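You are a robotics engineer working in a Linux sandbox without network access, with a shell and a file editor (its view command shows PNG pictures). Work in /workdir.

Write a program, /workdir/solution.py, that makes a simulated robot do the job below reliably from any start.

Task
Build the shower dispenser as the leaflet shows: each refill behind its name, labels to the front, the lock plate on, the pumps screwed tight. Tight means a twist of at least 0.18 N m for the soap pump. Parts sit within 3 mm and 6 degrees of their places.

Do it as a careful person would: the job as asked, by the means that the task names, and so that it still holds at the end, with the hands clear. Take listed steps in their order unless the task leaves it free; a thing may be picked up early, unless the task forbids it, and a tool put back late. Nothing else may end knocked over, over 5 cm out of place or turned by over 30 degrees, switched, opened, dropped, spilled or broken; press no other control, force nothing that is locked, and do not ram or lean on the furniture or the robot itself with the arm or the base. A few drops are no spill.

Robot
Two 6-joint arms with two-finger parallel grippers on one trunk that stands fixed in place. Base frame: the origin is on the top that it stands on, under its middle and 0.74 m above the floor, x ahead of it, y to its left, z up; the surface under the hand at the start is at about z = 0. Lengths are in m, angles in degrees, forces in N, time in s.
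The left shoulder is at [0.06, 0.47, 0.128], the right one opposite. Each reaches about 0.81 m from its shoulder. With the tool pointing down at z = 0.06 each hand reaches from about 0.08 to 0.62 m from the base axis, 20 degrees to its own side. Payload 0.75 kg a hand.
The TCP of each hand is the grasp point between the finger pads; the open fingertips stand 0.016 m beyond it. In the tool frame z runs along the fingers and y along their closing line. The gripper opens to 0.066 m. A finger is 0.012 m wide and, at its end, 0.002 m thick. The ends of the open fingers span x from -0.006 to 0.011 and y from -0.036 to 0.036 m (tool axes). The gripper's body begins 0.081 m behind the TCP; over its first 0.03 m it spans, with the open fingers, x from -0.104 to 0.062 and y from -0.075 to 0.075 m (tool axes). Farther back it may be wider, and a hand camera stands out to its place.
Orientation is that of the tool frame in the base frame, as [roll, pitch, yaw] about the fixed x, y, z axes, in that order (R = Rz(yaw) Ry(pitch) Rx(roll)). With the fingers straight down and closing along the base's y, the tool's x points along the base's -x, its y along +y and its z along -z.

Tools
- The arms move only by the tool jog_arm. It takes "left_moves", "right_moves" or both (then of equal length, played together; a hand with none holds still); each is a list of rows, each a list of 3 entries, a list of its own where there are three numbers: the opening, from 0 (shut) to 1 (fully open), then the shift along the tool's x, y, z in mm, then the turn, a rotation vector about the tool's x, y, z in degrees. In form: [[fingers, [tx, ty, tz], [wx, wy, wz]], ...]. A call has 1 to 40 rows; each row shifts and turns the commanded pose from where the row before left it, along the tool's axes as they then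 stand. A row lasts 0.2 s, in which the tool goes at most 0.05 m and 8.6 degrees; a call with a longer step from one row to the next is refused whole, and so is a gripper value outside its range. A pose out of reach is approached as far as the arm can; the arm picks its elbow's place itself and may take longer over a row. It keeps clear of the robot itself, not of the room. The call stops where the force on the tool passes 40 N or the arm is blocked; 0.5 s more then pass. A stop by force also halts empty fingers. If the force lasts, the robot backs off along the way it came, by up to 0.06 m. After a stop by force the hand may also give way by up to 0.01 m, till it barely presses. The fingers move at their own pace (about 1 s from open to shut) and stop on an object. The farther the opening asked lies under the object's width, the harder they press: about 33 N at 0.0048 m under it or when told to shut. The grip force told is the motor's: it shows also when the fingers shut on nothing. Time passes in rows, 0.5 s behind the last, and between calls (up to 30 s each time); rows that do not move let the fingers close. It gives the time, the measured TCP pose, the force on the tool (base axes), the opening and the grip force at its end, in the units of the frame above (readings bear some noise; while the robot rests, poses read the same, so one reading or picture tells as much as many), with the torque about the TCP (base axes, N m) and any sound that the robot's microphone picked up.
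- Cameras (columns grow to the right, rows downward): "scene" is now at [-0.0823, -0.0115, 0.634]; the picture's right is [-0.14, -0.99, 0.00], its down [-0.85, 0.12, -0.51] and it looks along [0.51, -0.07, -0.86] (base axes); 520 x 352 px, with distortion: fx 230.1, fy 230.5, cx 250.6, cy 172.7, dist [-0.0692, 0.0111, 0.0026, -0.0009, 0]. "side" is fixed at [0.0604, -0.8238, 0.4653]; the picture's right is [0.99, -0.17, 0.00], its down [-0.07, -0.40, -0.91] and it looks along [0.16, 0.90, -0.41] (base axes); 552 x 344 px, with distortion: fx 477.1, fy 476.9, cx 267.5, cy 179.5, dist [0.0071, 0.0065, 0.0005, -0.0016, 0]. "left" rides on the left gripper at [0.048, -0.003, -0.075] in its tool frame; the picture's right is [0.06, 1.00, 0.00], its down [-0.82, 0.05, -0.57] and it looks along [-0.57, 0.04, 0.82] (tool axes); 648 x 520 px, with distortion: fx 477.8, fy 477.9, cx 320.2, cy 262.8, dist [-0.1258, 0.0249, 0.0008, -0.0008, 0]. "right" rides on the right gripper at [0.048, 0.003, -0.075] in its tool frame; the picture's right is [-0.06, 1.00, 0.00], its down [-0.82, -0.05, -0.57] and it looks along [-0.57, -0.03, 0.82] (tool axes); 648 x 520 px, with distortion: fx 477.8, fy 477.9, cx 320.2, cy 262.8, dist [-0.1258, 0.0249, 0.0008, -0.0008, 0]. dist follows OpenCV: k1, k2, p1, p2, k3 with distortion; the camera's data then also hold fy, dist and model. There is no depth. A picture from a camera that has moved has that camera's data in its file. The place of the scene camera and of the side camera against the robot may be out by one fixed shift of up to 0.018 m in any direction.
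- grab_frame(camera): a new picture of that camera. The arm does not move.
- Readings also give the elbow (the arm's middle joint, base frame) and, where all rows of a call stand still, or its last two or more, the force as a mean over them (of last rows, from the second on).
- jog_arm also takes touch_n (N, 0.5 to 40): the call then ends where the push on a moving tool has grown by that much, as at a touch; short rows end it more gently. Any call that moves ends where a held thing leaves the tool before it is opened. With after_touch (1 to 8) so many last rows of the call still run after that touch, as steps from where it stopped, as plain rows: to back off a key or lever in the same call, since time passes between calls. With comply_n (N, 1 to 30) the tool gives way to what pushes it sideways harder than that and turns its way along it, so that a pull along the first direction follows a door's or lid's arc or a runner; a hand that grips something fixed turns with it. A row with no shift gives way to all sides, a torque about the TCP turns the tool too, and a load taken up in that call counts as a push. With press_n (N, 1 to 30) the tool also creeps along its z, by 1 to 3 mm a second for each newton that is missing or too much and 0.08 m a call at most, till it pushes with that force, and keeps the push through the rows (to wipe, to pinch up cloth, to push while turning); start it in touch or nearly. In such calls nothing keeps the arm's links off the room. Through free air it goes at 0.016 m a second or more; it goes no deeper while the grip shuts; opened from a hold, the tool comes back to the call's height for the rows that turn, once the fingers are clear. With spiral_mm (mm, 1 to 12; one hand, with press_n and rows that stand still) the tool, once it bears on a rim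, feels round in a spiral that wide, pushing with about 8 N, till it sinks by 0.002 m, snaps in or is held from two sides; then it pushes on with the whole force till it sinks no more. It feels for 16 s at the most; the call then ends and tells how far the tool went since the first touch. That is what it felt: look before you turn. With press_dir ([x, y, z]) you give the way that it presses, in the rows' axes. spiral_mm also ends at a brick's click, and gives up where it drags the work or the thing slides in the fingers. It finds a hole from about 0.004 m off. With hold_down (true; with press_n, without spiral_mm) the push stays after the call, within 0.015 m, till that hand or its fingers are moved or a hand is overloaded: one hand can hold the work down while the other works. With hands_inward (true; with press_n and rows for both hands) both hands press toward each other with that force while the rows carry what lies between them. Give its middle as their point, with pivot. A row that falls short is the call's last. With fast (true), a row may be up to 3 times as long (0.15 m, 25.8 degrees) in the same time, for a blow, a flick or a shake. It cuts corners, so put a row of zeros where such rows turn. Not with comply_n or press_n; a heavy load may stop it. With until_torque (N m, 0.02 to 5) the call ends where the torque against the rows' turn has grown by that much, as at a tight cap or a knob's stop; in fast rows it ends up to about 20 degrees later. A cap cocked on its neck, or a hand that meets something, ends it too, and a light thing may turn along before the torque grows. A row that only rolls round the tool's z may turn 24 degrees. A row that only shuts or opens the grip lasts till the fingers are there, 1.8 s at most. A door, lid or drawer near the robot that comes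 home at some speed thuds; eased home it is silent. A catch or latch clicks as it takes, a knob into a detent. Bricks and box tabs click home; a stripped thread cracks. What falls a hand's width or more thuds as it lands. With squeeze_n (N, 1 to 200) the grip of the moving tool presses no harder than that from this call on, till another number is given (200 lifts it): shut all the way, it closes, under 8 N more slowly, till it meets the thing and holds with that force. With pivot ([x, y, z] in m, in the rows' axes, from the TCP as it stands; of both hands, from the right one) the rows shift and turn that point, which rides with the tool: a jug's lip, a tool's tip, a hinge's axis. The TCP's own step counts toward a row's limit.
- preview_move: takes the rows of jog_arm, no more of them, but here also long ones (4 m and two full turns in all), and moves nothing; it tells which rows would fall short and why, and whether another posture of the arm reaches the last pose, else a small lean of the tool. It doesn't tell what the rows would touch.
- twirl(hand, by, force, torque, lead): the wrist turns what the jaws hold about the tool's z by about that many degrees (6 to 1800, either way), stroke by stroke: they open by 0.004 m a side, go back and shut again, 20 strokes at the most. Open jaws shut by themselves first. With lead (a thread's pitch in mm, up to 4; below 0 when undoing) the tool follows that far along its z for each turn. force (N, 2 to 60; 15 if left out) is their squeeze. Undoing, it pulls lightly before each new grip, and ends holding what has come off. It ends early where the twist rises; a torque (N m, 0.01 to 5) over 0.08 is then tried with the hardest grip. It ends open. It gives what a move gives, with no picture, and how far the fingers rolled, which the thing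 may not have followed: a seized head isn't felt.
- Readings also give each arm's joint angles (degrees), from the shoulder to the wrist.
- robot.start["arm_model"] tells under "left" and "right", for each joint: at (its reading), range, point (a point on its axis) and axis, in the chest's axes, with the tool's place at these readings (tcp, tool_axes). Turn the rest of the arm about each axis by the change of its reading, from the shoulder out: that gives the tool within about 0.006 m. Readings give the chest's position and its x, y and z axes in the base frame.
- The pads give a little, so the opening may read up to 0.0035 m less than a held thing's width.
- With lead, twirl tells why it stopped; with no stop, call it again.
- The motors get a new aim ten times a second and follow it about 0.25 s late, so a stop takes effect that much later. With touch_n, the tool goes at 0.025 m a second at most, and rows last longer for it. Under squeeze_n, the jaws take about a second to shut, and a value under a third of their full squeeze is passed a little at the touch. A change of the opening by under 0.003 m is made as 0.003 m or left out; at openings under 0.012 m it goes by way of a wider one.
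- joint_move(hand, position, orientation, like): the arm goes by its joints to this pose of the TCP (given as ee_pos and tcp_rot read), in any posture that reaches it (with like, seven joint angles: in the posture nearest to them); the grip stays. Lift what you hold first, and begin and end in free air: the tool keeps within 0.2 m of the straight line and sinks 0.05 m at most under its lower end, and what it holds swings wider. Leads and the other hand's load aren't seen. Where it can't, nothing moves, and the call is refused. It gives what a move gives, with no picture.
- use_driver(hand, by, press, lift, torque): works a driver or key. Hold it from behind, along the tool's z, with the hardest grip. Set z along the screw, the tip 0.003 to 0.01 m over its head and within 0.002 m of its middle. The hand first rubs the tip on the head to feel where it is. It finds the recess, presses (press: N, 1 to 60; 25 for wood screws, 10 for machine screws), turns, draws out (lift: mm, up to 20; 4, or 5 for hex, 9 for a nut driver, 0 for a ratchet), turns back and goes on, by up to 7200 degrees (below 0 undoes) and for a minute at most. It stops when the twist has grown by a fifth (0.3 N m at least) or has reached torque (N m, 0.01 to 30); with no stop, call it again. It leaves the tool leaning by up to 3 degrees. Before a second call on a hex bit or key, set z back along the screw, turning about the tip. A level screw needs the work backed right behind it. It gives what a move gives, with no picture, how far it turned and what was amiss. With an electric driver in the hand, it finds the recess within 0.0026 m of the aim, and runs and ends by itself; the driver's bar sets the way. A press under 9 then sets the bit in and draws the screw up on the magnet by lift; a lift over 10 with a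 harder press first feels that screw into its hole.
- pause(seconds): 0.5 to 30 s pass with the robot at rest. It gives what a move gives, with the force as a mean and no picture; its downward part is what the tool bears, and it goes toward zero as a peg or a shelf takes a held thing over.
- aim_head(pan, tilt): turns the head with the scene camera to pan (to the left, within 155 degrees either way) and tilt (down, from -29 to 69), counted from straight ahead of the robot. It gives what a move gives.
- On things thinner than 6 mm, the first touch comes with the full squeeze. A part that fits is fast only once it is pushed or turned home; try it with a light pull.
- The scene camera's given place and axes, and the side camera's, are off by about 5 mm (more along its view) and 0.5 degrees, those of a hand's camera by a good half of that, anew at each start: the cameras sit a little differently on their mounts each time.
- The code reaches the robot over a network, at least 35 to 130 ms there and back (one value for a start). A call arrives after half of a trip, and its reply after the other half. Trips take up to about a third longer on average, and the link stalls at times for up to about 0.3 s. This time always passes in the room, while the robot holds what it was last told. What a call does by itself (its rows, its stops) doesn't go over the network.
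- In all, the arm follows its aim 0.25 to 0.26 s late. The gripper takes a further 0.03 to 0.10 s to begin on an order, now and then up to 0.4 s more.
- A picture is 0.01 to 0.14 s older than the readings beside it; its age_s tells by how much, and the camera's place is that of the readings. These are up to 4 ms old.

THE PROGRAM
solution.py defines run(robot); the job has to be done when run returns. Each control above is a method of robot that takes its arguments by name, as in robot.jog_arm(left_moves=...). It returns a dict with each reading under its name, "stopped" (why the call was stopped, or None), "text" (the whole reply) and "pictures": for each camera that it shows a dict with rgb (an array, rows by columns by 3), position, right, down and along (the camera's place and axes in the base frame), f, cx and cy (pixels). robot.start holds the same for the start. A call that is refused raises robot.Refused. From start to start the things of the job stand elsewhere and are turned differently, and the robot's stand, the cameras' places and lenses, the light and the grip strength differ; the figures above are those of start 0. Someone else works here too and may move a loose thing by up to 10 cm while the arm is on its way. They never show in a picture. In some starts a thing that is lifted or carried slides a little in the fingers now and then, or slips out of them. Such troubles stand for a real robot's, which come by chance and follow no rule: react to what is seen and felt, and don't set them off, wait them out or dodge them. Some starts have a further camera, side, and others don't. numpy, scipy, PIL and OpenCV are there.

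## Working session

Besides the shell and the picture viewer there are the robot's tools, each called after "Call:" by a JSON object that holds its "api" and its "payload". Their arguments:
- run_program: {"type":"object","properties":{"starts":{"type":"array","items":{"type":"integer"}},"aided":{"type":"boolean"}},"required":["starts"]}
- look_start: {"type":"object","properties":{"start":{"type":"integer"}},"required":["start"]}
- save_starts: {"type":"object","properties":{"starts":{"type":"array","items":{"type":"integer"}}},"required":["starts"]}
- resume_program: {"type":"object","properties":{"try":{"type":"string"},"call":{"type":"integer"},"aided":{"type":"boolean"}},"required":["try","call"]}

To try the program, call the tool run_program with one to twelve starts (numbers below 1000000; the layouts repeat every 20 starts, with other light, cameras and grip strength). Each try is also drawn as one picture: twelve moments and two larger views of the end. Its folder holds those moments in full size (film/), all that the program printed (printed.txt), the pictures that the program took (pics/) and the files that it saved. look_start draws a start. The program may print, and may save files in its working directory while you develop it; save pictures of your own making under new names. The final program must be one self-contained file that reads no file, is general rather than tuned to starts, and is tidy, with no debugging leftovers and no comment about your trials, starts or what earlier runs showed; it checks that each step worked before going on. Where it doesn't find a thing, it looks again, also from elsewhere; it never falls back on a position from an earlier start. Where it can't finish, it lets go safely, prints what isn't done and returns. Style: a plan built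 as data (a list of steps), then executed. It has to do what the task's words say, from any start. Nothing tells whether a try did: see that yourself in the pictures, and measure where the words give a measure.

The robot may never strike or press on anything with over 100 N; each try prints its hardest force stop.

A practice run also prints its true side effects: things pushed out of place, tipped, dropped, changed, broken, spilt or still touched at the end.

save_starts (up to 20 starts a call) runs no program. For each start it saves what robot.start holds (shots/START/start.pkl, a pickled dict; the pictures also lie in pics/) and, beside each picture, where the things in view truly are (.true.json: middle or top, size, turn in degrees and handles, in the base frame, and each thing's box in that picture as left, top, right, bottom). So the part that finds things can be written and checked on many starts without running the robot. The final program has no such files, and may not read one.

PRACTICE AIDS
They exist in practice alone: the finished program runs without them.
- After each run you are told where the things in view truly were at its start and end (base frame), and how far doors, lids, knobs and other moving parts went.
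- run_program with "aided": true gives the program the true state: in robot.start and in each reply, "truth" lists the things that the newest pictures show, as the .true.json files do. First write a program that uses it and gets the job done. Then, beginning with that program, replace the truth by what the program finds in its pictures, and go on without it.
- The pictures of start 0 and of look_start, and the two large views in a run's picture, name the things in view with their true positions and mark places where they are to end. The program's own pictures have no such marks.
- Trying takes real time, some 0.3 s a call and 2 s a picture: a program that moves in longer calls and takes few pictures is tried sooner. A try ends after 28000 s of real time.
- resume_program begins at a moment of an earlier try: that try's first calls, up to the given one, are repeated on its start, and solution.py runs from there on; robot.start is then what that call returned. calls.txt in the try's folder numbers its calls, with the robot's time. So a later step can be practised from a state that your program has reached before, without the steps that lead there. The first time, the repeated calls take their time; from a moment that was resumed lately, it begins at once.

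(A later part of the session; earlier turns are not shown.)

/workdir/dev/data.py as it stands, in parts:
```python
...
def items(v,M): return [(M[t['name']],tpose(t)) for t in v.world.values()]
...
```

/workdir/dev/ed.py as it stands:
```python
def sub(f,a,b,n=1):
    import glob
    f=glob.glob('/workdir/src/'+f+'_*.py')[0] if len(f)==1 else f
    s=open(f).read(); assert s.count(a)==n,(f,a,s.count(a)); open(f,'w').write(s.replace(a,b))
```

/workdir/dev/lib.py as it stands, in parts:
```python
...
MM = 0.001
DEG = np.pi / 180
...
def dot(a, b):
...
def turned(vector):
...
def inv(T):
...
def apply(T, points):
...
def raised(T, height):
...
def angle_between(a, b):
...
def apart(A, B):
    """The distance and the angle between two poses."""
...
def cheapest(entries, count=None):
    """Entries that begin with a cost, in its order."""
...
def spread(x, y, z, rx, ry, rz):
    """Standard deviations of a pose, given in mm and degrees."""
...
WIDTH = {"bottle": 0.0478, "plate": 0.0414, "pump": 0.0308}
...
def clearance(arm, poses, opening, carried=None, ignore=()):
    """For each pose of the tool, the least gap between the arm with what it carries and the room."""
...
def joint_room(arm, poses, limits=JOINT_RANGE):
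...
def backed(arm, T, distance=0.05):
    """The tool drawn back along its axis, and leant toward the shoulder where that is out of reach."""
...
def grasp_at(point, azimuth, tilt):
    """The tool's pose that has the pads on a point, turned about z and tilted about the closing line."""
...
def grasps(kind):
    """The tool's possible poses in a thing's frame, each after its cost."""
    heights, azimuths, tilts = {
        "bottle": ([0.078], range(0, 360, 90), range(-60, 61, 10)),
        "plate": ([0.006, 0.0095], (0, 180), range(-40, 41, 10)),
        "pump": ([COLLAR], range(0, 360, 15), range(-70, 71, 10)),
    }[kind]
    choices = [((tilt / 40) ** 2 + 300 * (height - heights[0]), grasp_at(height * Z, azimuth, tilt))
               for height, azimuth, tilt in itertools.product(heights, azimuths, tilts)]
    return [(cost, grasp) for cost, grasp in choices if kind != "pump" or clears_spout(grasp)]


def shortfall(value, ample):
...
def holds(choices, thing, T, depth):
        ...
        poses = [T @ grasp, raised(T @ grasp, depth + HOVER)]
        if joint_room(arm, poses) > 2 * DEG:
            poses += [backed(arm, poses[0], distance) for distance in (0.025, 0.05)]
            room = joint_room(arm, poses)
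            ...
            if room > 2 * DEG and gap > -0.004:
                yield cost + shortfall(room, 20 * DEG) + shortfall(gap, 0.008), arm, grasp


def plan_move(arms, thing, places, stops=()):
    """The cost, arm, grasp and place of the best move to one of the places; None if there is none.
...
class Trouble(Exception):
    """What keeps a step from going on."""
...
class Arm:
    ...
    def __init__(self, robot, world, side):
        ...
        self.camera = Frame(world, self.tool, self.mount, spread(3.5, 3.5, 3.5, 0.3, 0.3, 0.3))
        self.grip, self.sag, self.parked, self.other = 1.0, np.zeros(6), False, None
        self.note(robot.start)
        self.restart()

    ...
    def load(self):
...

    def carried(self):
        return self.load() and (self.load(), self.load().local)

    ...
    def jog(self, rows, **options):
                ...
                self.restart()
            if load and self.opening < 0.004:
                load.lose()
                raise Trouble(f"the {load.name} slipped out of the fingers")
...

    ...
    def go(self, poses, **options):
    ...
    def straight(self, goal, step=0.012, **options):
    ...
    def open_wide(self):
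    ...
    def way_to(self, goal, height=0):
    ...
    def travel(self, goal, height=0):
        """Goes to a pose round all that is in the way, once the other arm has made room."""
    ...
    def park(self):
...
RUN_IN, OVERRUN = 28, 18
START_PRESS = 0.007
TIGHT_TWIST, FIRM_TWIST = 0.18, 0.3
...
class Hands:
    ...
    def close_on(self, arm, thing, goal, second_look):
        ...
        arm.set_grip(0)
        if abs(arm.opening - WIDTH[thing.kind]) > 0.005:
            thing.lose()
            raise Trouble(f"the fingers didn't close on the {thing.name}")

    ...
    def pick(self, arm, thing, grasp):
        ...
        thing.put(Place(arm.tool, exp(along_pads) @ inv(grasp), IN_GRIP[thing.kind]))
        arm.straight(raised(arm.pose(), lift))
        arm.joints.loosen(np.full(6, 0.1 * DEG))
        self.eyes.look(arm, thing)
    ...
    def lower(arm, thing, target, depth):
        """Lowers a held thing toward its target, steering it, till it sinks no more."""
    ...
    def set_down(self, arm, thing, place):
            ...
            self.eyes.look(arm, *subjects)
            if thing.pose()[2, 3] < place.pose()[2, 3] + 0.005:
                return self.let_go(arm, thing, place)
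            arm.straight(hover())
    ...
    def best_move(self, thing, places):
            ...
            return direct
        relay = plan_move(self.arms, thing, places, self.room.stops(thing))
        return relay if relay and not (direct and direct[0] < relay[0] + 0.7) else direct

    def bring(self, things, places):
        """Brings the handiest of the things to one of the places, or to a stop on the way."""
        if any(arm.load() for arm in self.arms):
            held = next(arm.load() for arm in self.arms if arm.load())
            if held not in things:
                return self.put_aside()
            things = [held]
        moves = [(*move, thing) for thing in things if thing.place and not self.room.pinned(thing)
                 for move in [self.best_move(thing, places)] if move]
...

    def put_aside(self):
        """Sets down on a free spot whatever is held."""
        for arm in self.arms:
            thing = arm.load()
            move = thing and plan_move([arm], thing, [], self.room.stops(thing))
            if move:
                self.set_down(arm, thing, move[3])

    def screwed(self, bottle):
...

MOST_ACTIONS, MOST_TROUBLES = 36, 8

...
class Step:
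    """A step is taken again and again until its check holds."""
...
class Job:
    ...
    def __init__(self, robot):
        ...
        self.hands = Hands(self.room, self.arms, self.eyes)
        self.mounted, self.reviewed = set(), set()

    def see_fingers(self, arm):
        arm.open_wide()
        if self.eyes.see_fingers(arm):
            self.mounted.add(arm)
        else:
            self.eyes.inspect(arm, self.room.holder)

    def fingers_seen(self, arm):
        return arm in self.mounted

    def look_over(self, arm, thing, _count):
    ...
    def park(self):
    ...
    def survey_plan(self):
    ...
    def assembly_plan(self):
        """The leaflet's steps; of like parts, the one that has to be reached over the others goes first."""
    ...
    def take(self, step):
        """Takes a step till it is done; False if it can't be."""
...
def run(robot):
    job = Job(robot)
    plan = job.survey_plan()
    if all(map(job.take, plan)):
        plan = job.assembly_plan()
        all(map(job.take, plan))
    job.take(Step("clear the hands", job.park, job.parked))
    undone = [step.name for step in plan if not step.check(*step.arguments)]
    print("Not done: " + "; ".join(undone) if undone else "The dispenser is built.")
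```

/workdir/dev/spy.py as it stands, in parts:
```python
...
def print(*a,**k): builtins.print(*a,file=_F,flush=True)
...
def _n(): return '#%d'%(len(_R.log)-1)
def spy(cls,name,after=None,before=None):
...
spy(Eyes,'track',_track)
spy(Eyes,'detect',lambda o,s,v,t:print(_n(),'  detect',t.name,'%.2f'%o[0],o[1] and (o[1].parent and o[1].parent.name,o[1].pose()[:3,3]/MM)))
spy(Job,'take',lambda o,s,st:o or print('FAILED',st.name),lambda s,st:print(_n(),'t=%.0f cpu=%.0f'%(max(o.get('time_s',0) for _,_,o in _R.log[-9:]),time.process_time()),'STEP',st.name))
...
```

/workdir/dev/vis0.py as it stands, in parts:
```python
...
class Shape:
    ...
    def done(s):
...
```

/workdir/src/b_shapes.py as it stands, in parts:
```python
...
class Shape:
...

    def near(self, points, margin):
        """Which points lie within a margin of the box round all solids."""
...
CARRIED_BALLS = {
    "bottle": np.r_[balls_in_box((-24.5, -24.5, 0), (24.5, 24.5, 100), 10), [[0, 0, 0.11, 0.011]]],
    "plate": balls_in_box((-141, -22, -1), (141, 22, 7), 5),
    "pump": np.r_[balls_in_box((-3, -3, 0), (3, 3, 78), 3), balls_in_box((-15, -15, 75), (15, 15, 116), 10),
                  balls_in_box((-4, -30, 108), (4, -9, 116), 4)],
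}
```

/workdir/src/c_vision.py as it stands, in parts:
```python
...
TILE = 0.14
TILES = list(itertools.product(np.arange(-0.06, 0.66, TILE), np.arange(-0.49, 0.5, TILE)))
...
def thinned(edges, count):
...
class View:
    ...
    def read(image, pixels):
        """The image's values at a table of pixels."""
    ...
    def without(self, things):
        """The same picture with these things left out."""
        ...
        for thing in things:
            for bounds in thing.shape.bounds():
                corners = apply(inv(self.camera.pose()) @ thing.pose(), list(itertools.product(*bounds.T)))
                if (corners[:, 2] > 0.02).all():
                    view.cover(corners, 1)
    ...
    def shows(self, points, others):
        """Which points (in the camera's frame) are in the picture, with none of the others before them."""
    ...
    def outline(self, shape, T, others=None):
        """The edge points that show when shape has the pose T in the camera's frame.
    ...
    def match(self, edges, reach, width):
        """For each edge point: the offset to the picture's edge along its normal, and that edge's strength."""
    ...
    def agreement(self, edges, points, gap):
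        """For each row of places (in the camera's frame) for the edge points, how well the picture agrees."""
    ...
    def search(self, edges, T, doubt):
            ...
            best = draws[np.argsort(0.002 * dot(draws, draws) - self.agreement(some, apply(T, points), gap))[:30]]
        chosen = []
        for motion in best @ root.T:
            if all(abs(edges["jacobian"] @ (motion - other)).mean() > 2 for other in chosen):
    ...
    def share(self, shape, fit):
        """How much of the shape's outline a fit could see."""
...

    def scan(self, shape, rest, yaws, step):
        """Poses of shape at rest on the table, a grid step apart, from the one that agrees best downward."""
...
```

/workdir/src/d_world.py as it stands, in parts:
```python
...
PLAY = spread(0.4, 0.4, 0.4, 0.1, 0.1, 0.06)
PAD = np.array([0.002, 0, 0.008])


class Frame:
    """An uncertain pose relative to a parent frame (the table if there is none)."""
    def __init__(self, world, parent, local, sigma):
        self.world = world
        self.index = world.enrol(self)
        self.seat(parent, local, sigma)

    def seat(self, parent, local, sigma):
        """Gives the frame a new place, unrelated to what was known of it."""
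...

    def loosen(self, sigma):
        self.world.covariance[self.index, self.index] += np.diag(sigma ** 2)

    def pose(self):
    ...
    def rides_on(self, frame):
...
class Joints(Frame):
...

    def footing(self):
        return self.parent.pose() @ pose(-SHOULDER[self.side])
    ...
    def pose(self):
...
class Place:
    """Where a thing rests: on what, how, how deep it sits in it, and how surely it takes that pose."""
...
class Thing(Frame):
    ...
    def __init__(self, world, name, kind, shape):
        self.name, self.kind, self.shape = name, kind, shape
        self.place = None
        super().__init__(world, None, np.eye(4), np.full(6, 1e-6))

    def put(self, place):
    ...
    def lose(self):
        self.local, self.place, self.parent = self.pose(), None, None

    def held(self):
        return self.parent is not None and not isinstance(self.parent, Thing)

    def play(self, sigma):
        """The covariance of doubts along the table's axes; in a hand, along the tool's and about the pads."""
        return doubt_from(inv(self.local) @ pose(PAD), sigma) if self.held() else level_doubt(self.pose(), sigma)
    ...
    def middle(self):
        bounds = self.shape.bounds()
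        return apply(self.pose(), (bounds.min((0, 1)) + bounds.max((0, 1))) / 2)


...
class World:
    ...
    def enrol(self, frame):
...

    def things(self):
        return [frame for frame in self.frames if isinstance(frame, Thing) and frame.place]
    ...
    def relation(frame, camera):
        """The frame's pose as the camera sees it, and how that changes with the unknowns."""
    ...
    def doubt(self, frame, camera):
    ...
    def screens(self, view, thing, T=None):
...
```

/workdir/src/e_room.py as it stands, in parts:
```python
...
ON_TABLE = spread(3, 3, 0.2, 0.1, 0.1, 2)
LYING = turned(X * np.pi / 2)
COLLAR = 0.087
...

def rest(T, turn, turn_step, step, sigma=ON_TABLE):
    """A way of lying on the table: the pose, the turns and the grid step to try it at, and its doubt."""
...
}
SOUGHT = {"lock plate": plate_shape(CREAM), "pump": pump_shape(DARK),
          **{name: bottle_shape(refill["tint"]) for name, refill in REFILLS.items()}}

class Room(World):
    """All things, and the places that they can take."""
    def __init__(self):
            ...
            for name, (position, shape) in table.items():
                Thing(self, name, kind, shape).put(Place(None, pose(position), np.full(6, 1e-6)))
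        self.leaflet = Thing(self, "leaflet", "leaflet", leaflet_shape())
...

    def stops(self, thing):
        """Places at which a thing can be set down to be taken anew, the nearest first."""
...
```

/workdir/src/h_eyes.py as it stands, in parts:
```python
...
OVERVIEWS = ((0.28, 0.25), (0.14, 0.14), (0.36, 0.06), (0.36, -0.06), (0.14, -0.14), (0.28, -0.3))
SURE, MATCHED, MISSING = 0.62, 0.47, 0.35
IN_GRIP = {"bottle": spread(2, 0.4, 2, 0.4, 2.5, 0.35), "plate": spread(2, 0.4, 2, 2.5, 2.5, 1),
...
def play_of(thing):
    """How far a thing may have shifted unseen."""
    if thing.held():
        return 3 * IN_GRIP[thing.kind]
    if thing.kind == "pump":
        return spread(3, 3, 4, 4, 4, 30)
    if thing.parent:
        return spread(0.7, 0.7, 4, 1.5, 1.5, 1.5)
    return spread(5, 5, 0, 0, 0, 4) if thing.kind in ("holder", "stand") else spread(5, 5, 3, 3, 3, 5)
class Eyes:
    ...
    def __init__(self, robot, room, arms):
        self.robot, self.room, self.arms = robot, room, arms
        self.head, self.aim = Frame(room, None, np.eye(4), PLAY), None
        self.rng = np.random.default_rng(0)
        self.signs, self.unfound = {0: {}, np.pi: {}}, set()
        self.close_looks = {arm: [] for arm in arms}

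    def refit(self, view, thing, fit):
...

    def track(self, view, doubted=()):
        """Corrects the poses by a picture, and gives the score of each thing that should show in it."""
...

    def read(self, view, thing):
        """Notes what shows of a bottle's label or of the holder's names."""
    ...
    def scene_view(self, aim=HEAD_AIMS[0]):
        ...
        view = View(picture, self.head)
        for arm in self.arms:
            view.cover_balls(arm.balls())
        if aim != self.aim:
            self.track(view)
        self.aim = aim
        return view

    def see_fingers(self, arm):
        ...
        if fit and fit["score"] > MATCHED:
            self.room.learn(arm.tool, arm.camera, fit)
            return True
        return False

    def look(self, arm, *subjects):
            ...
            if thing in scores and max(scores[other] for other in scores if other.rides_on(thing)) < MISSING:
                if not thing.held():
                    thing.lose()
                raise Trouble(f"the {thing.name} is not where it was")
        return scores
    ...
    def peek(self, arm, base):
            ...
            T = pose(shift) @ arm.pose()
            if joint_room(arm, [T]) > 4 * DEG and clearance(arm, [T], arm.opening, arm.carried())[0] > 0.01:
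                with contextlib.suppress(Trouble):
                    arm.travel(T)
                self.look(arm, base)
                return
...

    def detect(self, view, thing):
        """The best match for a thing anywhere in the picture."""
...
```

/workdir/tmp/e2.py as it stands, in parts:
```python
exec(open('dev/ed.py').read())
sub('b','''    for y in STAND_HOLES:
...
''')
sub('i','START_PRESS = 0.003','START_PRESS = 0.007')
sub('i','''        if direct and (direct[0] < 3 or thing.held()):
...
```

View /workdir/tmp/m.png

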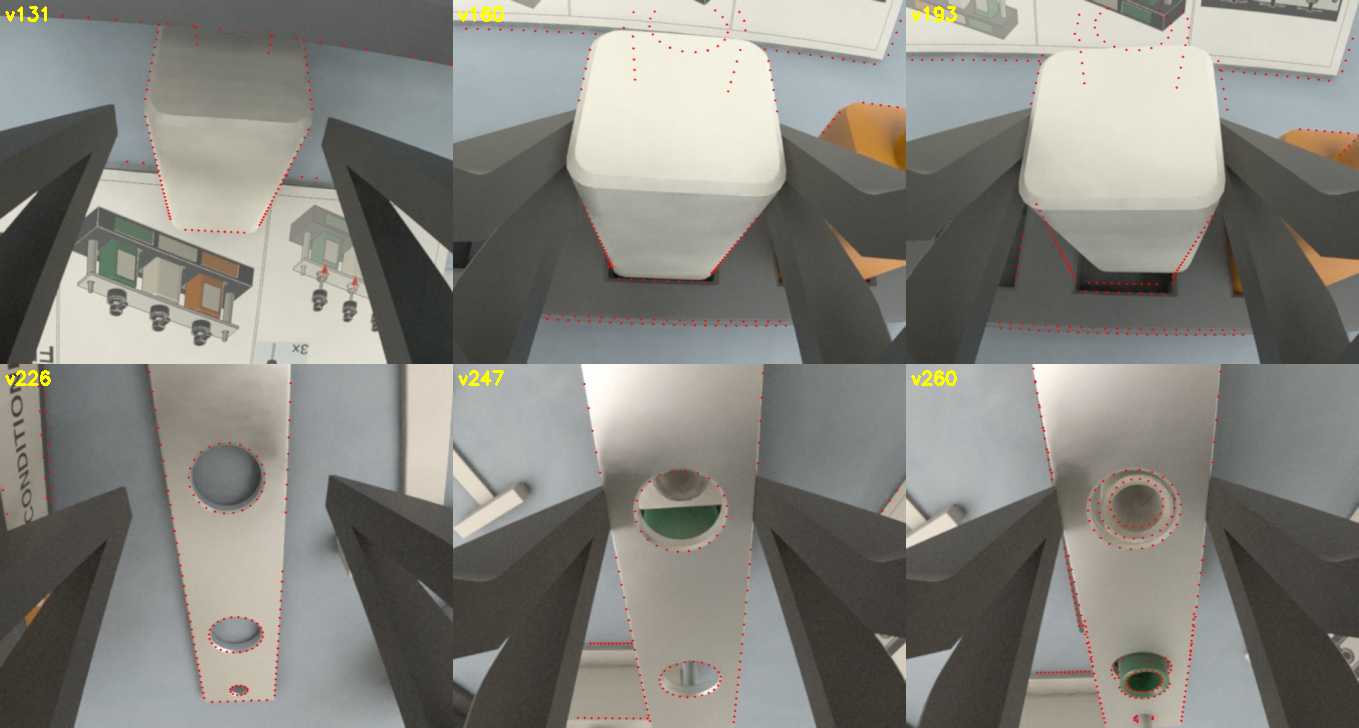

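```bash
cd /workdir; cat > tmp/e3.py <<'E'
exec(open('dev/ed.py').read())
# ---- vision: scan in any attitude
s=open('src/c_vision.py').read()
a=s.index('    def scan(self'); b=s.index('        chosen = []\n        for _, T in sorted(found')
s=s[:a]+'''    def scan(self, shape, attitudes, step, tiles=TILES, ground=None):
        """Poses of shape in these attitudes, a grid step apart, from the one that agrees best downward.

        With a ground, each pose is lifted till it rests on that.
        """
        to_camera = inv(self.camera.pose())
        ticks = np.arange(-TILE / 2, TILE / 2, step) + step / 2
        shifts = np.array(list(itertools.product(ticks, ticks, [0])))
        found = []
        for x, y in tiles:
            spots = apply(to_camera, shifts + (x, y, 0))
            if not self.shows(spots, ()).any():
                continue
            gap = np.clip(step * self.focal[0] / spots[:, 2].mean(), 2, 14)
            for attitude in attitudes:
                T = pose((x, y, 0)) @ attitude
                edges = self.outline(shape, to_camera @ T)
                if len(edges["points"]) >= 20:
                    edges = thinned(edges, 48)
                    if ground:
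                        shifts[:, 2] = ground.lift(apply(T, edges["points"]) + shifts[:, None] * (1, 1, 0))
                    points = apply(to_camera @ T, edges["points"]) + (shifts @ to_camera[:3, :3].T)[:, None]
                    scores = self.agreement(edges, points, gap)
                    found += [(scores[i], pose(shifts[i]) @ T) for i in np.argsort(-scores)[:2]]
'''+s[b:]
open('src/c_vision.py','w').write(s)
sub('c','''            for bounds in thing.shape.bounds():
                corners = apply(inv(self.camera.pose()) @ thing.pose(), list(itertools.product(*bounds.T)))
''','''            for corners in apply(inv(self.camera.pose()) @ thing.pose(), thing.shape.corners()):
''')
sub('b','''    def near(self, points, margin):''','''    def corners(self):
        return np.array([list(itertools.product(*bounds.T)) for bounds in self.bounds()])

    def centre(self):
        bounds = self.bounds()
        return (bounds.min((0, 1)) + bounds.max((0, 1))) / 2

    def near(self, points, margin):''')
sub('d','''        bounds = self.shape.bounds()
        return apply(self.pose(), (bounds.min((0, 1)) + bounds.max((0, 1))) / 2)
''','''        return apply(self.pose(), self.shape.centre())
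''')
# ---- world: states, reset
sub('d','''        self.world = world
        self.index = world.enrol(self)
''','''        self.world, self.prior = world, (local, sigma)
        self.index = world.enrol(self)
''')
sub('d','''    def loosen(self, sigma):
        self.world.covariance[self.index, self.index] += np.diag(sigma ** 2)
''','''    def reset(self):
        self.seat(self.parent, *self.prior)

    def loosen(self, sigma):
        self.world.covariance[self.index, self.index] += np.diag(sigma ** 2)
''')
sub('d','''    def footing(self):''','''    def reset(self):
        super().reset()
        self.offsets = np.zeros(6)

    def footing(self):''')
sub('d','''        self.place = None
        super().__init__(world, None, np.eye(4), np.full(6, 1e-6))
''','''        self.place, self.strayed = None, False
        super().__init__(world, None, np.eye(4), EXACT)
''')
sub('d','''        self.local, self.place, self.parent = self.pose(), None, None
''','''        self.local, self.place, self.parent = self.pose(), None, None
        self.strayed = self.kind in CARRIED_BALLS

    def reset(self):
        if self.kind not in ("fixture", "wall") and not self.parent:
            self.place = None
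''')
sub('d','''PAD = np.array([0.002, 0, 0.008])
''','''EXACT = np.full(6, 1e-6)
PAD = np.array([0.002, 0, 0.008])
''')
sub('d','''    def things(self):''','''    def state(self):
        return self.covariance.copy(), [vars(frame).copy() for frame in self.frames]

    def restore(self, state):
        self.covariance = state[0].copy()
        for frame, values in zip(self.frames, state[1]):
            vars(frame).update(values)

    def things(self):''')
s=open('src/e_room.py').read().replace('np.full(6, 1e-6)','EXACT')
a=s.index('def rest(T'); b=s.index('SOUGHT =')
s=s[:a]+'''def spun(T, turn, step):
    """A pose turned about the vertical, step by step, through that many degrees."""
    return [turned(Z * angle * DEG) @ T for angle in range(0, turn, step)]


def tumbled(thing, rng):
    """Attitudes, at random, in which a fallen thing may lean on others."""
    count, most = {"bottle": (900, 120), "plate": (1800, 55), "pump": (1500, 130)}[thing.kind]
    return [turned(Z * yaw) @ turned(X * tilt) @ turned(Z * roll) @ pose(-thing.shape.centre())
            for yaw, tilt, roll in DEG * rng.uniform(0, (360, most, 360), (count, 3))]


LAID = {"bottle": [pose(0.0239 * Z) @ LYING @ T for T in spun(pose(-0.05 * Z), 360, 90)],
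        "plate": [np.eye(4)],
        "pump": [pose(0.0154 * Z) @ LYING @ turned(Z * roll * DEG) @ pose(-COLLAR * Z) for roll in (-67, 67)]}
# The ways in which a thing lies on the table: its attitudes, the grid step to try them at, and their doubt.
RESTS = {
    "leaflet": [(spun(turned(Z * -135 * DEG) @ turned(X * -30 * DEG), 90, 4), 0.012, spread(3, 3, 2, 1, 1, 2))],
    "holder": [(spun(np.eye(4), 180, 5), 0.01, ON_TABLE)],
    "stand": [(spun(np.eye(4), 180, 9), 0.01, ON_TABLE)],
    "bottle": [(spun(np.eye(4), 90, 18), 0.008, ON_TABLE),
               (spun(LAID["bottle"][0], 360, 12), 0.008, spread(3, 3, 2, 2, 2, 3))],
    "plate": [(spun(pose(height * Z), 180, 5), 0.008, spread(3, 3, 2, 2, 2, 2)) for height in (0.016, 0)],
    "pump": [(spun(T, 360, 12), 0.006, spread(3, 3, 3, 6, 6, 6)) for T in LAID["pump"]],
}
'''+s[b:]
s=s.replace('''LYING = turned''','''ASKEW = spread(5, 5, 8, 8, 8, 8)
LYING = turned''')
s=s.replace('''class Room(World):''','''class Ground:
    """The heights of the table and of the things on it."""
    CELL, CORNER = 0.003, np.array([-0.3, -0.75])

    def __init__(self, things):
        self.heights = np.zeros((500, 400), np.float32)
        solids = [corners for thing in things for corners in apply(thing.pose(), thing.shape.corners())]
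        for corners in sorted(solids, key=lambda corners: corners[:, 2].max()):
            cv2.fillConvexPoly(self.heights, cv2.convexHull(self.cells(corners)), corners[:, 2].max())
        self.heights = cv2.erode(self.heights, np.ones((3, 3)))

    def cells(self, points):
        return np.clip((points[..., :2] - self.CORNER) / self.CELL, 0, (399, 499)).astype(np.int32)

    def lift(self, points):
        """How far each row of points has to rise to rest on the ground."""
        cells = self.cells(points)
        return (self.heights[cells[..., 1], cells[..., 0]] - points[..., 2]).max(-1)


class Room(World):''')
a=s.index('    def stops(self')
s=s[:a]+'''    def spots(self, thing, attitude):
        """Free places on the table for a thing in this attitude, the near and roomy ones first."""
        places = []
        for x, y in itertools.product(np.arange(0.08, 0.45, 0.04), np.arange(-0.32, 0.37, 0.04)):
            for T in pose((x, y, 0)) @ spun(attitude, 360, 45):
                gap = self.gap(thing, T)
                if gap > 0.02:
                    cost = 2 * apart(T, thing.pose())[0] + 1.5 * max(1 - gap / 0.08, 0)
                    places.append(Place(None, T, spread(3, 3, 1, 1, 1, 3), 0, cost))
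        return sorted(places, key=lambda place: place.cost)

    def stops(self, thing):
        """Places at which a thing can be set down upright to be taken anew."""
        return self.stand_holes(thing) if thing.kind == "pump" else self.spots(thing, np.eye(4))

    def beds(self, thing):
        """Places at which a thing can be laid down, on the side that is lowest now."""
        return self.spots(thing, max(LAID[thing.kind], key=lambda T: dot(T[2, :3], thing.pose()[2, :3])))


'''
open('src/e_room.py','w').write(s)
# ---- planning
sub('f','''    heights, azimuths, tilts = {
        "bottle": ([0.078], range(0, 360, 90), range(-60, 61, 10)),
        "plate": ([0.006, 0.0095], (0, 180), range(-40, 41, 10)),
        "pump": ([COLLAR], range(0, 360, 15), range(-70, 71, 10)),
    }[kind]
    choices = [((tilt / 40) ** 2 + 300 * (height - heights[0]), grasp_at(height * Z, azimuth, tilt))
               for height, azimuth, tilt in itertools.product(heights, azimuths, tilts)]
''','''    heights, azimuth_step, most_tilt = {"bottle": ([0.078, 0.055], 90, 130), "plate": ([0.006, 0.0095], 180, 40),
                                        "pump": ([COLLAR], 15, 130)}[kind]
    choices = [(1.5 * rank, grasp_at(height * Z, azimuth, tilt)) for rank, height in enumerate(heights)
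               for azimuth in range(0, 360, azimuth_step) for tilt in range(-most_tilt, most_tilt + 1, 10)]
''')
sub('f','''        if joint_room(arm, poses) > 2 * DEG:
            poses +=''','''        lean = angle_between(poses[0][:3, 2], -Z)
        if lean < 65 * DEG and joint_room(arm, poses) > 2 * DEG:
            poses +=''')
sub('f','''yield cost + shortfall(room''','''yield cost + lean ** 2 + shortfall(room''')
# ---- arm
sub('g','''        self.grip, self.sag, self.parked, self.other = 1.0, np.zeros(6), False, None
''','''        self.grip, self.sag, self.parked, self.other = 1.0, np.zeros(6), False, None
        self.doubts = 0
''')
sub('g','''            if load and self.opening < 0.004:
''','''            if load and self.grip == 0 and not self.fits(load):
''')
sub('g','''    def carried(self):''','''    def fits(self, thing):
        return abs(self.opening - WIDTH[thing.kind]) < 0.005

    def carried(self):''')
sub('i','''        if abs(arm.opening - WIDTH[thing.kind]) > 0.005:
''','''        if not arm.fits(thing):
''')
# ---- eyes
s=open('src/h_eyes.py').read()
a=s.index('    def track(self'); b=s.index('    def read(self')
s=s[:a]+'''    def fit_in_turn(self, view, things, doubted):
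        fits = {}
        for thing in things:
            fit = self.room.fit(view, thing)
            astray = fit and not thing.parent and fit["score"] < MATCHED and view.share(thing.shape, fit) > 0.6
            if astray or (fit and thing in doubted):
                fit = self.refit(view, thing, fit)
            if fit:
                fits[thing] = fit
                if fit["score"] > MATCHED:
                    self.room.learn(thing, view.camera, fit)
        return fits

    def track(self, view, doubted=()):
        """Corrects the poses by a picture, and gives the score of each thing that should show in it.

        While the camera's place is vague, a thing may be taken for its neighbour; so each is tried first.
        """
        room = self.room
        sizes = {thing: len(view.outline(thing.shape, room.relation(thing, view.camera)[0],
                                         room.screens(view, thing))["points"])
                 for thing in room.parts if thing.place and thing is not room.leaflet}
        things = sorted((thing for thing in sizes if sizes[thing] >= 30), key=sizes.get, reverse=True)
        vague = things and np.trace(room.doubt(things[0], view.camera)[:3, :3]) > 0.015 ** 2
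        before, outcomes = room.state(), []
        for first in range(len(things) if vague else 1):
            room.restore(before)
            fits = self.fit_in_turn(view, things[first:] + things[:first], doubted)
            outcomes.append((sum((MATCHED - fit["score"]) * fit["count"] for fit in fits.values()), fits, room.state()))
        _, fits, after = cheapest(outcomes)[0]
        room.restore(after)
        return {thing: fit["score"] for thing, fit in fits.items()}

'''+s[b:]
a=s.index('    def detect(self')
s=s[:a]+'''    def detect(self, view, thing, closely=False):
        """The best match for a thing at rest anywhere in the picture; closely, also askew on other things."""
        room, shape = self.room, SOUGHT.get(thing.name, thing.shape)
        others = [other for other in room.things() if other.kind != "wall" and not other.rides_on(thing)]
        matches = [(0, None, None)] + [self.match(view, thing, place) for place in room.sockets(thing)]
        for attitudes, step, sigma in RESTS[thing.kind]:
            if closely or max(match[0] for match in matches) < SURE:
                poses = view.without(others).scan(shape, attitudes, step)
                poses = (T for T in poses if thing is room.leaflet or room.gap(thing, T) > -0.012)
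                for T in itertools.islice(poses, 12):
                    if thing.kind in ("holder", "stand") and dot(T[:3, 0], thing.pose()[:3, 0]) < 0:
                        T = T @ turned(Z * np.pi)
                    matches.append(self.match(view, thing, Place(None, T, sigma)))
        if closely and max(match[0] for match in matches) < PLAIN:
            tiles = thing.middle()[:2] + TILE * np.array(list(itertools.product((-0.5, 0.5), repeat=2)))
            poses = view.scan(shape, tumbled(thing, self.rng), 0.007, tiles, Ground(others))
            askew = [self.match(view, thing, Place(None, T, ASKEW, 0.05)) for T in itertools.islice(poses, 40)]
            matches += [(merit - 0.05, place, fit) for merit, place, fit in askew
                        if fit and room.gap(thing, view.camera.pose() @ fit["pose"]) > -0.025]
        return max(matches, key=lambda match: match[0])

    def find(self, view, thing, least, closely=False):
        merit, place, fit = self.detect(view, thing, closely)
        if merit > least:
            thing.put(place)
            if place.parent is None:
                thing.loosen(spread(30, 30, 0, 0, 0, 15))
            self.room.learn(thing, view.camera, fit)
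            thing.loosen(place.sigma / 2)
            self.room.note_found(thing)
            self.read(view, thing)
        return merit > least

    def overview(self, arms, point):
        arm = self.go_and_see(arms, [point], distances=(0.28, 0.36))
        if arm:
            view = self.hand_view(arm)
            self.track(view)
            return view
        return None

    def search_round(self, thing):
        """Looks closely round the place where a stray thing was seen last, or seems to be."""
        place, T = thing.place, thing.pose()
        if place:
            self.overview(self.arms, thing.middle())
        for least in (SURE, SURE, MATCHED + 0.05, MATCHED + 0.05):
            thing.lose()
            view = self.overview(self.arms, np.r_[thing.middle()[:2], 0.05])
            if view and self.find(view, thing, least, closely=True):
                return
        if place:
            thing.put(Place(None, T, ASKEW, place.depth))

    def search(self, views, least):
        """Looks through one view after another till nothing is lost."""
        for view in filter(None, views):
            absent = set()
            for thing in self.lost():
                if thing.name not in absent and not self.find(view, thing, least):
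                    absent.add(thing.name)
            if not self.lost():
                return

    def lost(self):
        return [thing for thing in self.room.parts if not thing.place and thing not in self.unfound]

    def locate(self):
        """Finds whatever isn't located: with the head, then with the hands' cameras."""
        if not self.lost():
            return
        for arm in self.arms:
            arm.park()
        self.search(map(self.scene_view, HEAD_AIMS), SURE)
        for thing in self.room.parts:
            if thing.strayed:
                self.search_round(thing)
            thing.strayed = False
        if self.lost():
            self.search((self.overview([self.arms[y < 0]], (x, y, 0.03)) for x, y in OVERVIEWS), MATCHED + 0.05)
        self.unfound.update(self.lost())

    def begin_anew(self):
        """Forgets what it has made out of the cameras and the arms, and where things stand on the table."""
        for frame in self.room.frames:
            frame.reset()
        self.aim, self.unfound, self.mounted = None, set(), set()
        self.close_looks = {arm: [] for arm in self.arms}
'''
s=s.replace('''        if place:
            self.overview(self.arms, thing.middle())
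''','')
s=s.replace('SURE, MATCHED, MISSING = 0.62, 0.47, 0.35','PLAIN, SURE, MATCHED, MISSING = 0.75, 0.62, 0.47, 0.35')
s=s.replace('''        self.head, self.aim = Frame(room, None, np.eye(4), PLAY), None
        self.rng = np.random.default_rng(0)
        self.signs, self.unfound = {0: {}, np.pi: {}}, set()
        self.close_looks = {arm: [] for arm in arms}
''','''        self.head = Frame(room, None, np.eye(4), PLAY)
        self.rng = np.random.default_rng(0)
        self.signs = {0: {}, np.pi: {}}
        self.begin_anew()
''')
s=s.replace('''            self.room.learn(arm.tool, arm.camera, fit)
            return True
        return False
''','''            self.room.learn(arm.tool, arm.camera, fit)
            self.mounted.add(arm)
''')
s=s.replace('''                if not thing.held():
                    thing.lose()
                raise''','''                if thing.held():
                    arm.doubts += 1
                    thing.loosen(8 * IN_GRIP[thing.kind])
                else:
                    thing.lose()
                raise''')
s=s.replace('''            if joint_room(arm, [T]) > 4 * DEG and clearance(arm, [T], arm.opening, arm.carried())[0] > 0.01:
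                with contextlib.suppress(Trouble):
                    arm.travel(T)
''','''            if (joint_room(arm, [T]) > 4 * DEG and clearance(arm, [T], arm.opening, arm.carried())[0] > 0.01
                    and arm.way_to(T)):
                arm.travel(T)
''')
open('src/h_eyes.py','w').write(s)
# ---- hands
sub('i','START_PRESS = 0.007','START_PRESS = 0.003')
sub('i','''        arm.straight(raised(arm.pose(), lift))
''','''        arm.doubts = 0
        arm.straight(raised(arm.pose(), lift))
''')
sub('i','''            if thing.pose()[2, 3] < place.pose()[2, 3] + 0.005:
''','''            if not place.parent or thing.pose()[2, 3] < place.pose()[2, 3] + 0.005:
''')
sub('i','''        relay = plan_move(self.arms, thing, places, self.room.stops(thing))
        return relay if relay and not (direct and direct[0] < relay[0] + 0.7) else direct
''','''        stops = self.room.stops(thing)
        relay = plan_move(self.arms, thing, places, stops)
        if relay and not (direct and direct[0] < relay[0] + 0.7):
            return relay
        return direct or plan_move(self.arms, thing, places + stops[:48], self.room.beds(thing))
''')
sub('i','''        if any(arm.load() for arm in self.arms):
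            held = next(arm.load() for arm in self.arms if arm.load())
            if held not in things:
                return self.put_aside()
            things = [held]
''','''        for arm in self.arms:
            if arm.load():
                if arm.load() not in things or arm.doubts > 1:
                    return self.put_aside()
                things = [arm.load()]
''')
sub('i','''    def put_aside(self):
        """Sets down on a free spot whatever is held."""
        for arm in self.arms:
            thing = arm.load()
            move = thing and plan_move([arm], thing, [], self.room.stops(thing))
            if move:
                self.set_down(arm, thing, move[3])
''','''    def shed(self, arm, thing):
        """Lowers a thing as it hangs onto a free spot till it touches, and lets it go."""
        attitude = pose(R=thing.pose()[:3, :3]) @ pose(-thing.shape.centre())
        attitude = raised(attitude, -apply(attitude, thing.shape.corners())[..., 2].min())
        move = plan_move([arm], thing, [], self.room.spots(thing, attitude))
        if move is None:
            raise Trouble(f"the {thing.name} can't be set down")
        arm.travel(raised(move[3].pose(), 0.05) @ inv(thing.local))
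        self.lower(arm, thing, move[3].pose(), 0.04)
        arm.open_wide()
        thing.lose()
        arm.straight(backed(arm, arm.pose()))

    def put_aside(self):
        """Sets down whatever is held, upright if that can be done."""
        for arm in self.arms:
            thing = arm.load()
            sure = thing and arm.doubts < 2 and self.misfits.count(thing) < 3
            move = sure and plan_move([arm], thing, [], self.room.stops(thing))
            if move:
                self.set_down(arm, thing, move[3])
            elif thing:
                self.shed(arm, thing)
''')
# ---- job
sub('j','''        self.mounted, self.reviewed = set(), set()
''','''        self.reviewed = set()
''')
sub('j','''        if self.eyes.see_fingers(arm):
            self.mounted.add(arm)
        else:
            self.eyes.inspect(arm, self.room.holder)

    def fingers_seen(self, arm):
        return arm in self.mounted
''','''        self.eyes.see_fingers(arm)
        if not self.fingers_seen(arm):
            self.eyes.inspect(arm, self.room.holder)

    def fingers_seen(self, arm):
        return arm in self.eyes.mounted
''')
sub('j','MOST_ACTIONS, MOST_TROUBLES = 36, 8','MOST_ACTIONS, MOST_TROUBLES, MOST_ROUNDS = 36, 8, 3')
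sub('j','''    plan = job.survey_plan()
    if all(map(job.take, plan)):
        plan = job.assembly_plan()
        all(map(job.take, plan))
    job.take(Step("clear the hands", job.park, job.parked))
    undone = [step.name for step in plan if not step.check(*step.arguments)]
''','''    for _ in range(MOST_ROUNDS):
        plan = job.survey_plan()
        if all(map(job.take, plan)):
            plan = job.assembly_plan()
            all(map(job.take, plan))
        finish = Step("clear the hands", job.park, job.parked)
        job.take(finish)
        undone = [step.name for step in plan + [finish] if not step.check(*step.arguments)]
        if not undone:
            break
        job.eyes.begin_anew()
''')
sub('dev/spy.py',"lambda o,s,v,t:print(_n(),'  detect',t.name,'%.2f'%o[0],o[1] and (o[1].parent and o[1].parent.name,o[1].pose()[:3,3]/MM)))","lambda o,s,v,t,c=False:print(_n(),'  detect',t.name+'+'*c,'%.2f'%o[0],o[1] and (o[1].parent and o[1].parent.name,apply(v.camera.pose()@o[2]['pose'],t.shape.centre())/MM,'askew'*(o[1].sigma is ASKEW),round(angle_between((v.camera.pose()@o[2]['pose'])[:3,2],Z)/DEG))))\nspy(Hands,'shed',None,lambda s,a,t:print(_n(),'SHED',t.name))")
E
python tmp/e3.py; python dev/build.py; cat dev/t7.py dev/t8.py dev/mock.py
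```

```text
exec(open('/workdir/dev/mock.py').read())
def show(m): return 'NONE' if m is None else '%s%.0f/%.1f'%(m[1].side[0],angle_between(m[2][:3,2],-Z)/DEG,m[0])
for d in sorted(glob.glob('/workdir/runs/01[67]_start*'))[int(sys.argv[1]):int(sys.argv[2])]:
    w,arms=truth_room(d); out=[]; t0=time.time()
    def do(th,places):
        m=plan_move(arms,th,places); s=show(m)
        if m is None or m[0]>3:
            r=plan_move(arms,th,places,w.stops(th)); s+='(relay '+show(r)+')'
        out.append(s); th.put(m[3] if m else places[0])
    order=sorted(w.bottles,key=lambda b:w.pocket(w.pocket_of[b.name],0).pose()[1,3])
    for b in order: do(b,[w.pocket(w.pocket_of[b.name],0)])
    out.append('|'); do(w.plate,[w.plate_seat(k) for k in (0,np.pi)])
    for b,p in zip(order[::-1],sorted(w.pumps,key=lambda p:p.parent is None)):
        out.append('|'); do(p,[w.neck(b,8*DEG)]); left=690; S=[]
        while left>0 and len(S)<14:
            s=plan_stroke(arms,p,left)
            if s is None: S.append('NONE'); break
            S.append('%s%.0f:%.0f'%(s[0].side[0],angle_between(s[1][:3,2],-Z)/DEG,s[2])); left-=s[2]; p.local=p.local@turned(-Z*s[2]*DEG)
        s=plan_stroke(arms,p,55,30); S.append('F '+('NONE' if s is None else '%s%.0f:%.0f'%(s[0].side[0],angle_between(s[1][:3,2],-Z)/DEG,s[2]))); p.local=p.local@turned(-Z*30*DEG)
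        out.append(' '.join(S))
    print(d[-3:],' '.join(out),'%.0fs'%(time.time()-t0),flush=True)
# detection over the 20 layouts' parked scene pictures: true merit / best false merit
import sys,glob; sys.path.insert(0,'/workdir/dev')
from lib import *
exec(open('/workdir/dev/dbg.py').read())
NAMES={'holder':'dispenser holder','plate':'lock plate','pump':'soap pump','stand':'pump stand','leaflet':'leaflet'}
for d in sorted(glob.glob('/workdir/runs/01[67]_start*'))[int(sys.argv[1]):int(sys.argv[2])]:
    L=pickle.load(open(d+'/log.pkl','rb'))
    o=[o for n,k,o in L if n=='grab_frame' and k['camera']=='scene'][2]
    class Rb:
        start=L[0][2]
        def aim_head(**k): pass
        def grab_frame(**k): return o
    job=Job(Rb)
    for a in job.arms: a.joints.angles=inverse(a.side,PARKED[a.side]); a.parked=True
    v=job.eyes.scene_view(); out=[]; M=[]
    m=job.eyes.match
    def mm(v,t,p):
        r=m(v,t,p)
        if r[2]:
            n=NAMES.get(t.kind,t.name+' refill'); c=apply(v.camera.pose()@r[2]['pose'],OFF.get(n,(0,0,.162)))
            M.append((r[0],min(np.linalg.norm((c-x['centre'])[:2]) for _,_,oo in L for x in oo.get('truth',[]) if x['name']==n)<.03))
        return r
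    job.eyes.match=mm
    for th in job.room.parts:
        M.clear(); job.eyes.find(v,th,SURE)
        out.append('%s %2.0f/%2.0f'%(th.name[:2],100*max([a for a,b in M if b],default=0),100*max([a for a,b in M if not b],default=0)))
    print(d[-3:],' '.join(out),flush=True)
import sys,glob; sys.path.insert(0,'/workdir/dev')
from lib import *
exec(open('/workdir/dev/dbg.py').read())
def truth_room(d):
    L=pickle.load(open(d+'/log.pkl','rb'))
    class Rb: start=L[0][2]
    tr=[o for n,k,o in L if n=='grab_frame' and k['camera']=='scene'][2]['truth']
    w=Room(); arms=[Arm(Rb,w,s) for s in SHOULDER]; arms[0].other,arms[1].other=arms[::-1]
    for a in arms: a.joints.angles=inverse(a.side,PARKED[a.side]); a.parked=True
    by=lambda n:[t for t in tr if t['name']==n]
    for th,n in ((w.holder,'dispenser holder'),(w.stand,'pump stand'),(w.plate,'lock plate'),*[(b,b.name+' refill') for b in w.bottles]): th.put(Place(None,tpose(by(n)[0]),ON_TABLE))
    w.plate_rest.put(Place(None,w.plate.pose(),ON_TABLE))
    for p,t in zip(w.pumps,by('soap pump')):
        if t['tilt']<20: p.put(Place(w.stand,inv(w.stand.pose())@tpose(t),ON_TABLE,.062))
        else: p.put(Place(None,pose((.345,-.36,0))@turned(Z*-50*DEG)@RESTS['pump'][1][0],ON_TABLE))
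    lf=[t for n,k,o in L for t in o.get('truth',[]) if t['name']=='leaflet'][0]
    w.leaflet.put(Place(None,pose(lf['centre']*np.array([1,1,0]))@turned(Z*lf['yaw']*DEG)@pose((0,-.0965,0))@turned(X*-30*DEG),ON_TABLE))
    w.front=0; w.pocket_of=dict(zip(('shampoo','conditioner','body wash'),POCKETS))
    return w,arms
```

```bash
cd /workdir && ls && wc -l src/* && ls dev dev/old && cat dev/build.py
```

```text
dev
pics
runs
shots
solution.py
src
start0
tmp
   158 src/a_base.py
   278 src/b_shapes.py
   271 src/c_vision.py
   202 src/d_world.py
   172 src/e_room.py
   231 src/f_plan.py
   162 src/g_arm.py
   298 src/h_eyes.py
   237 src/i_hands.py
   184 src/j_job.py
  2193 total
dev:
an1.py
ba.pkl
ba.py
base0.py
base1.py
build.py
data.py
dbg.py
drop.py
e1.py
e10.py
e11.py
e2.py
e3.py
e4.py
e5.py
e6.py
e7.py
e8.py
e9.py
ed.py
err.py
f1.py
f2.pkl
f2.py
f3.py
f4.py
f5.py
f6.py
kin.py
kin0.py
lib.py
lib018.py
mock.py
mont.py
old
ortho.py
replay.py
sm.py
spy.py
t1.py
t2.py
t3.py
t4.py
t5.py
t5b.py
t6.py
t7.py
t8.py
tr.py
vis0.py
x0.py

dev/old:
020.py
021.py
import sys,glob
def source(extra=()):
    return ''.join(open(f).read() for f in sorted(glob.glob('/workdir/src/[a-z]_*.py'))).rstrip()+'\n'+''.join('\n\n'+open(f).read() for f in extra)
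if __name__=='__main__':
    open('/workdir/dev/lib.py','w').write(source())
    if len(sys.argv)>1: open('/workdir/solution.py','w').write(source([f'/workdir/dev/{n}.py' for n in sys.argv[1:] if n!='final']))
```

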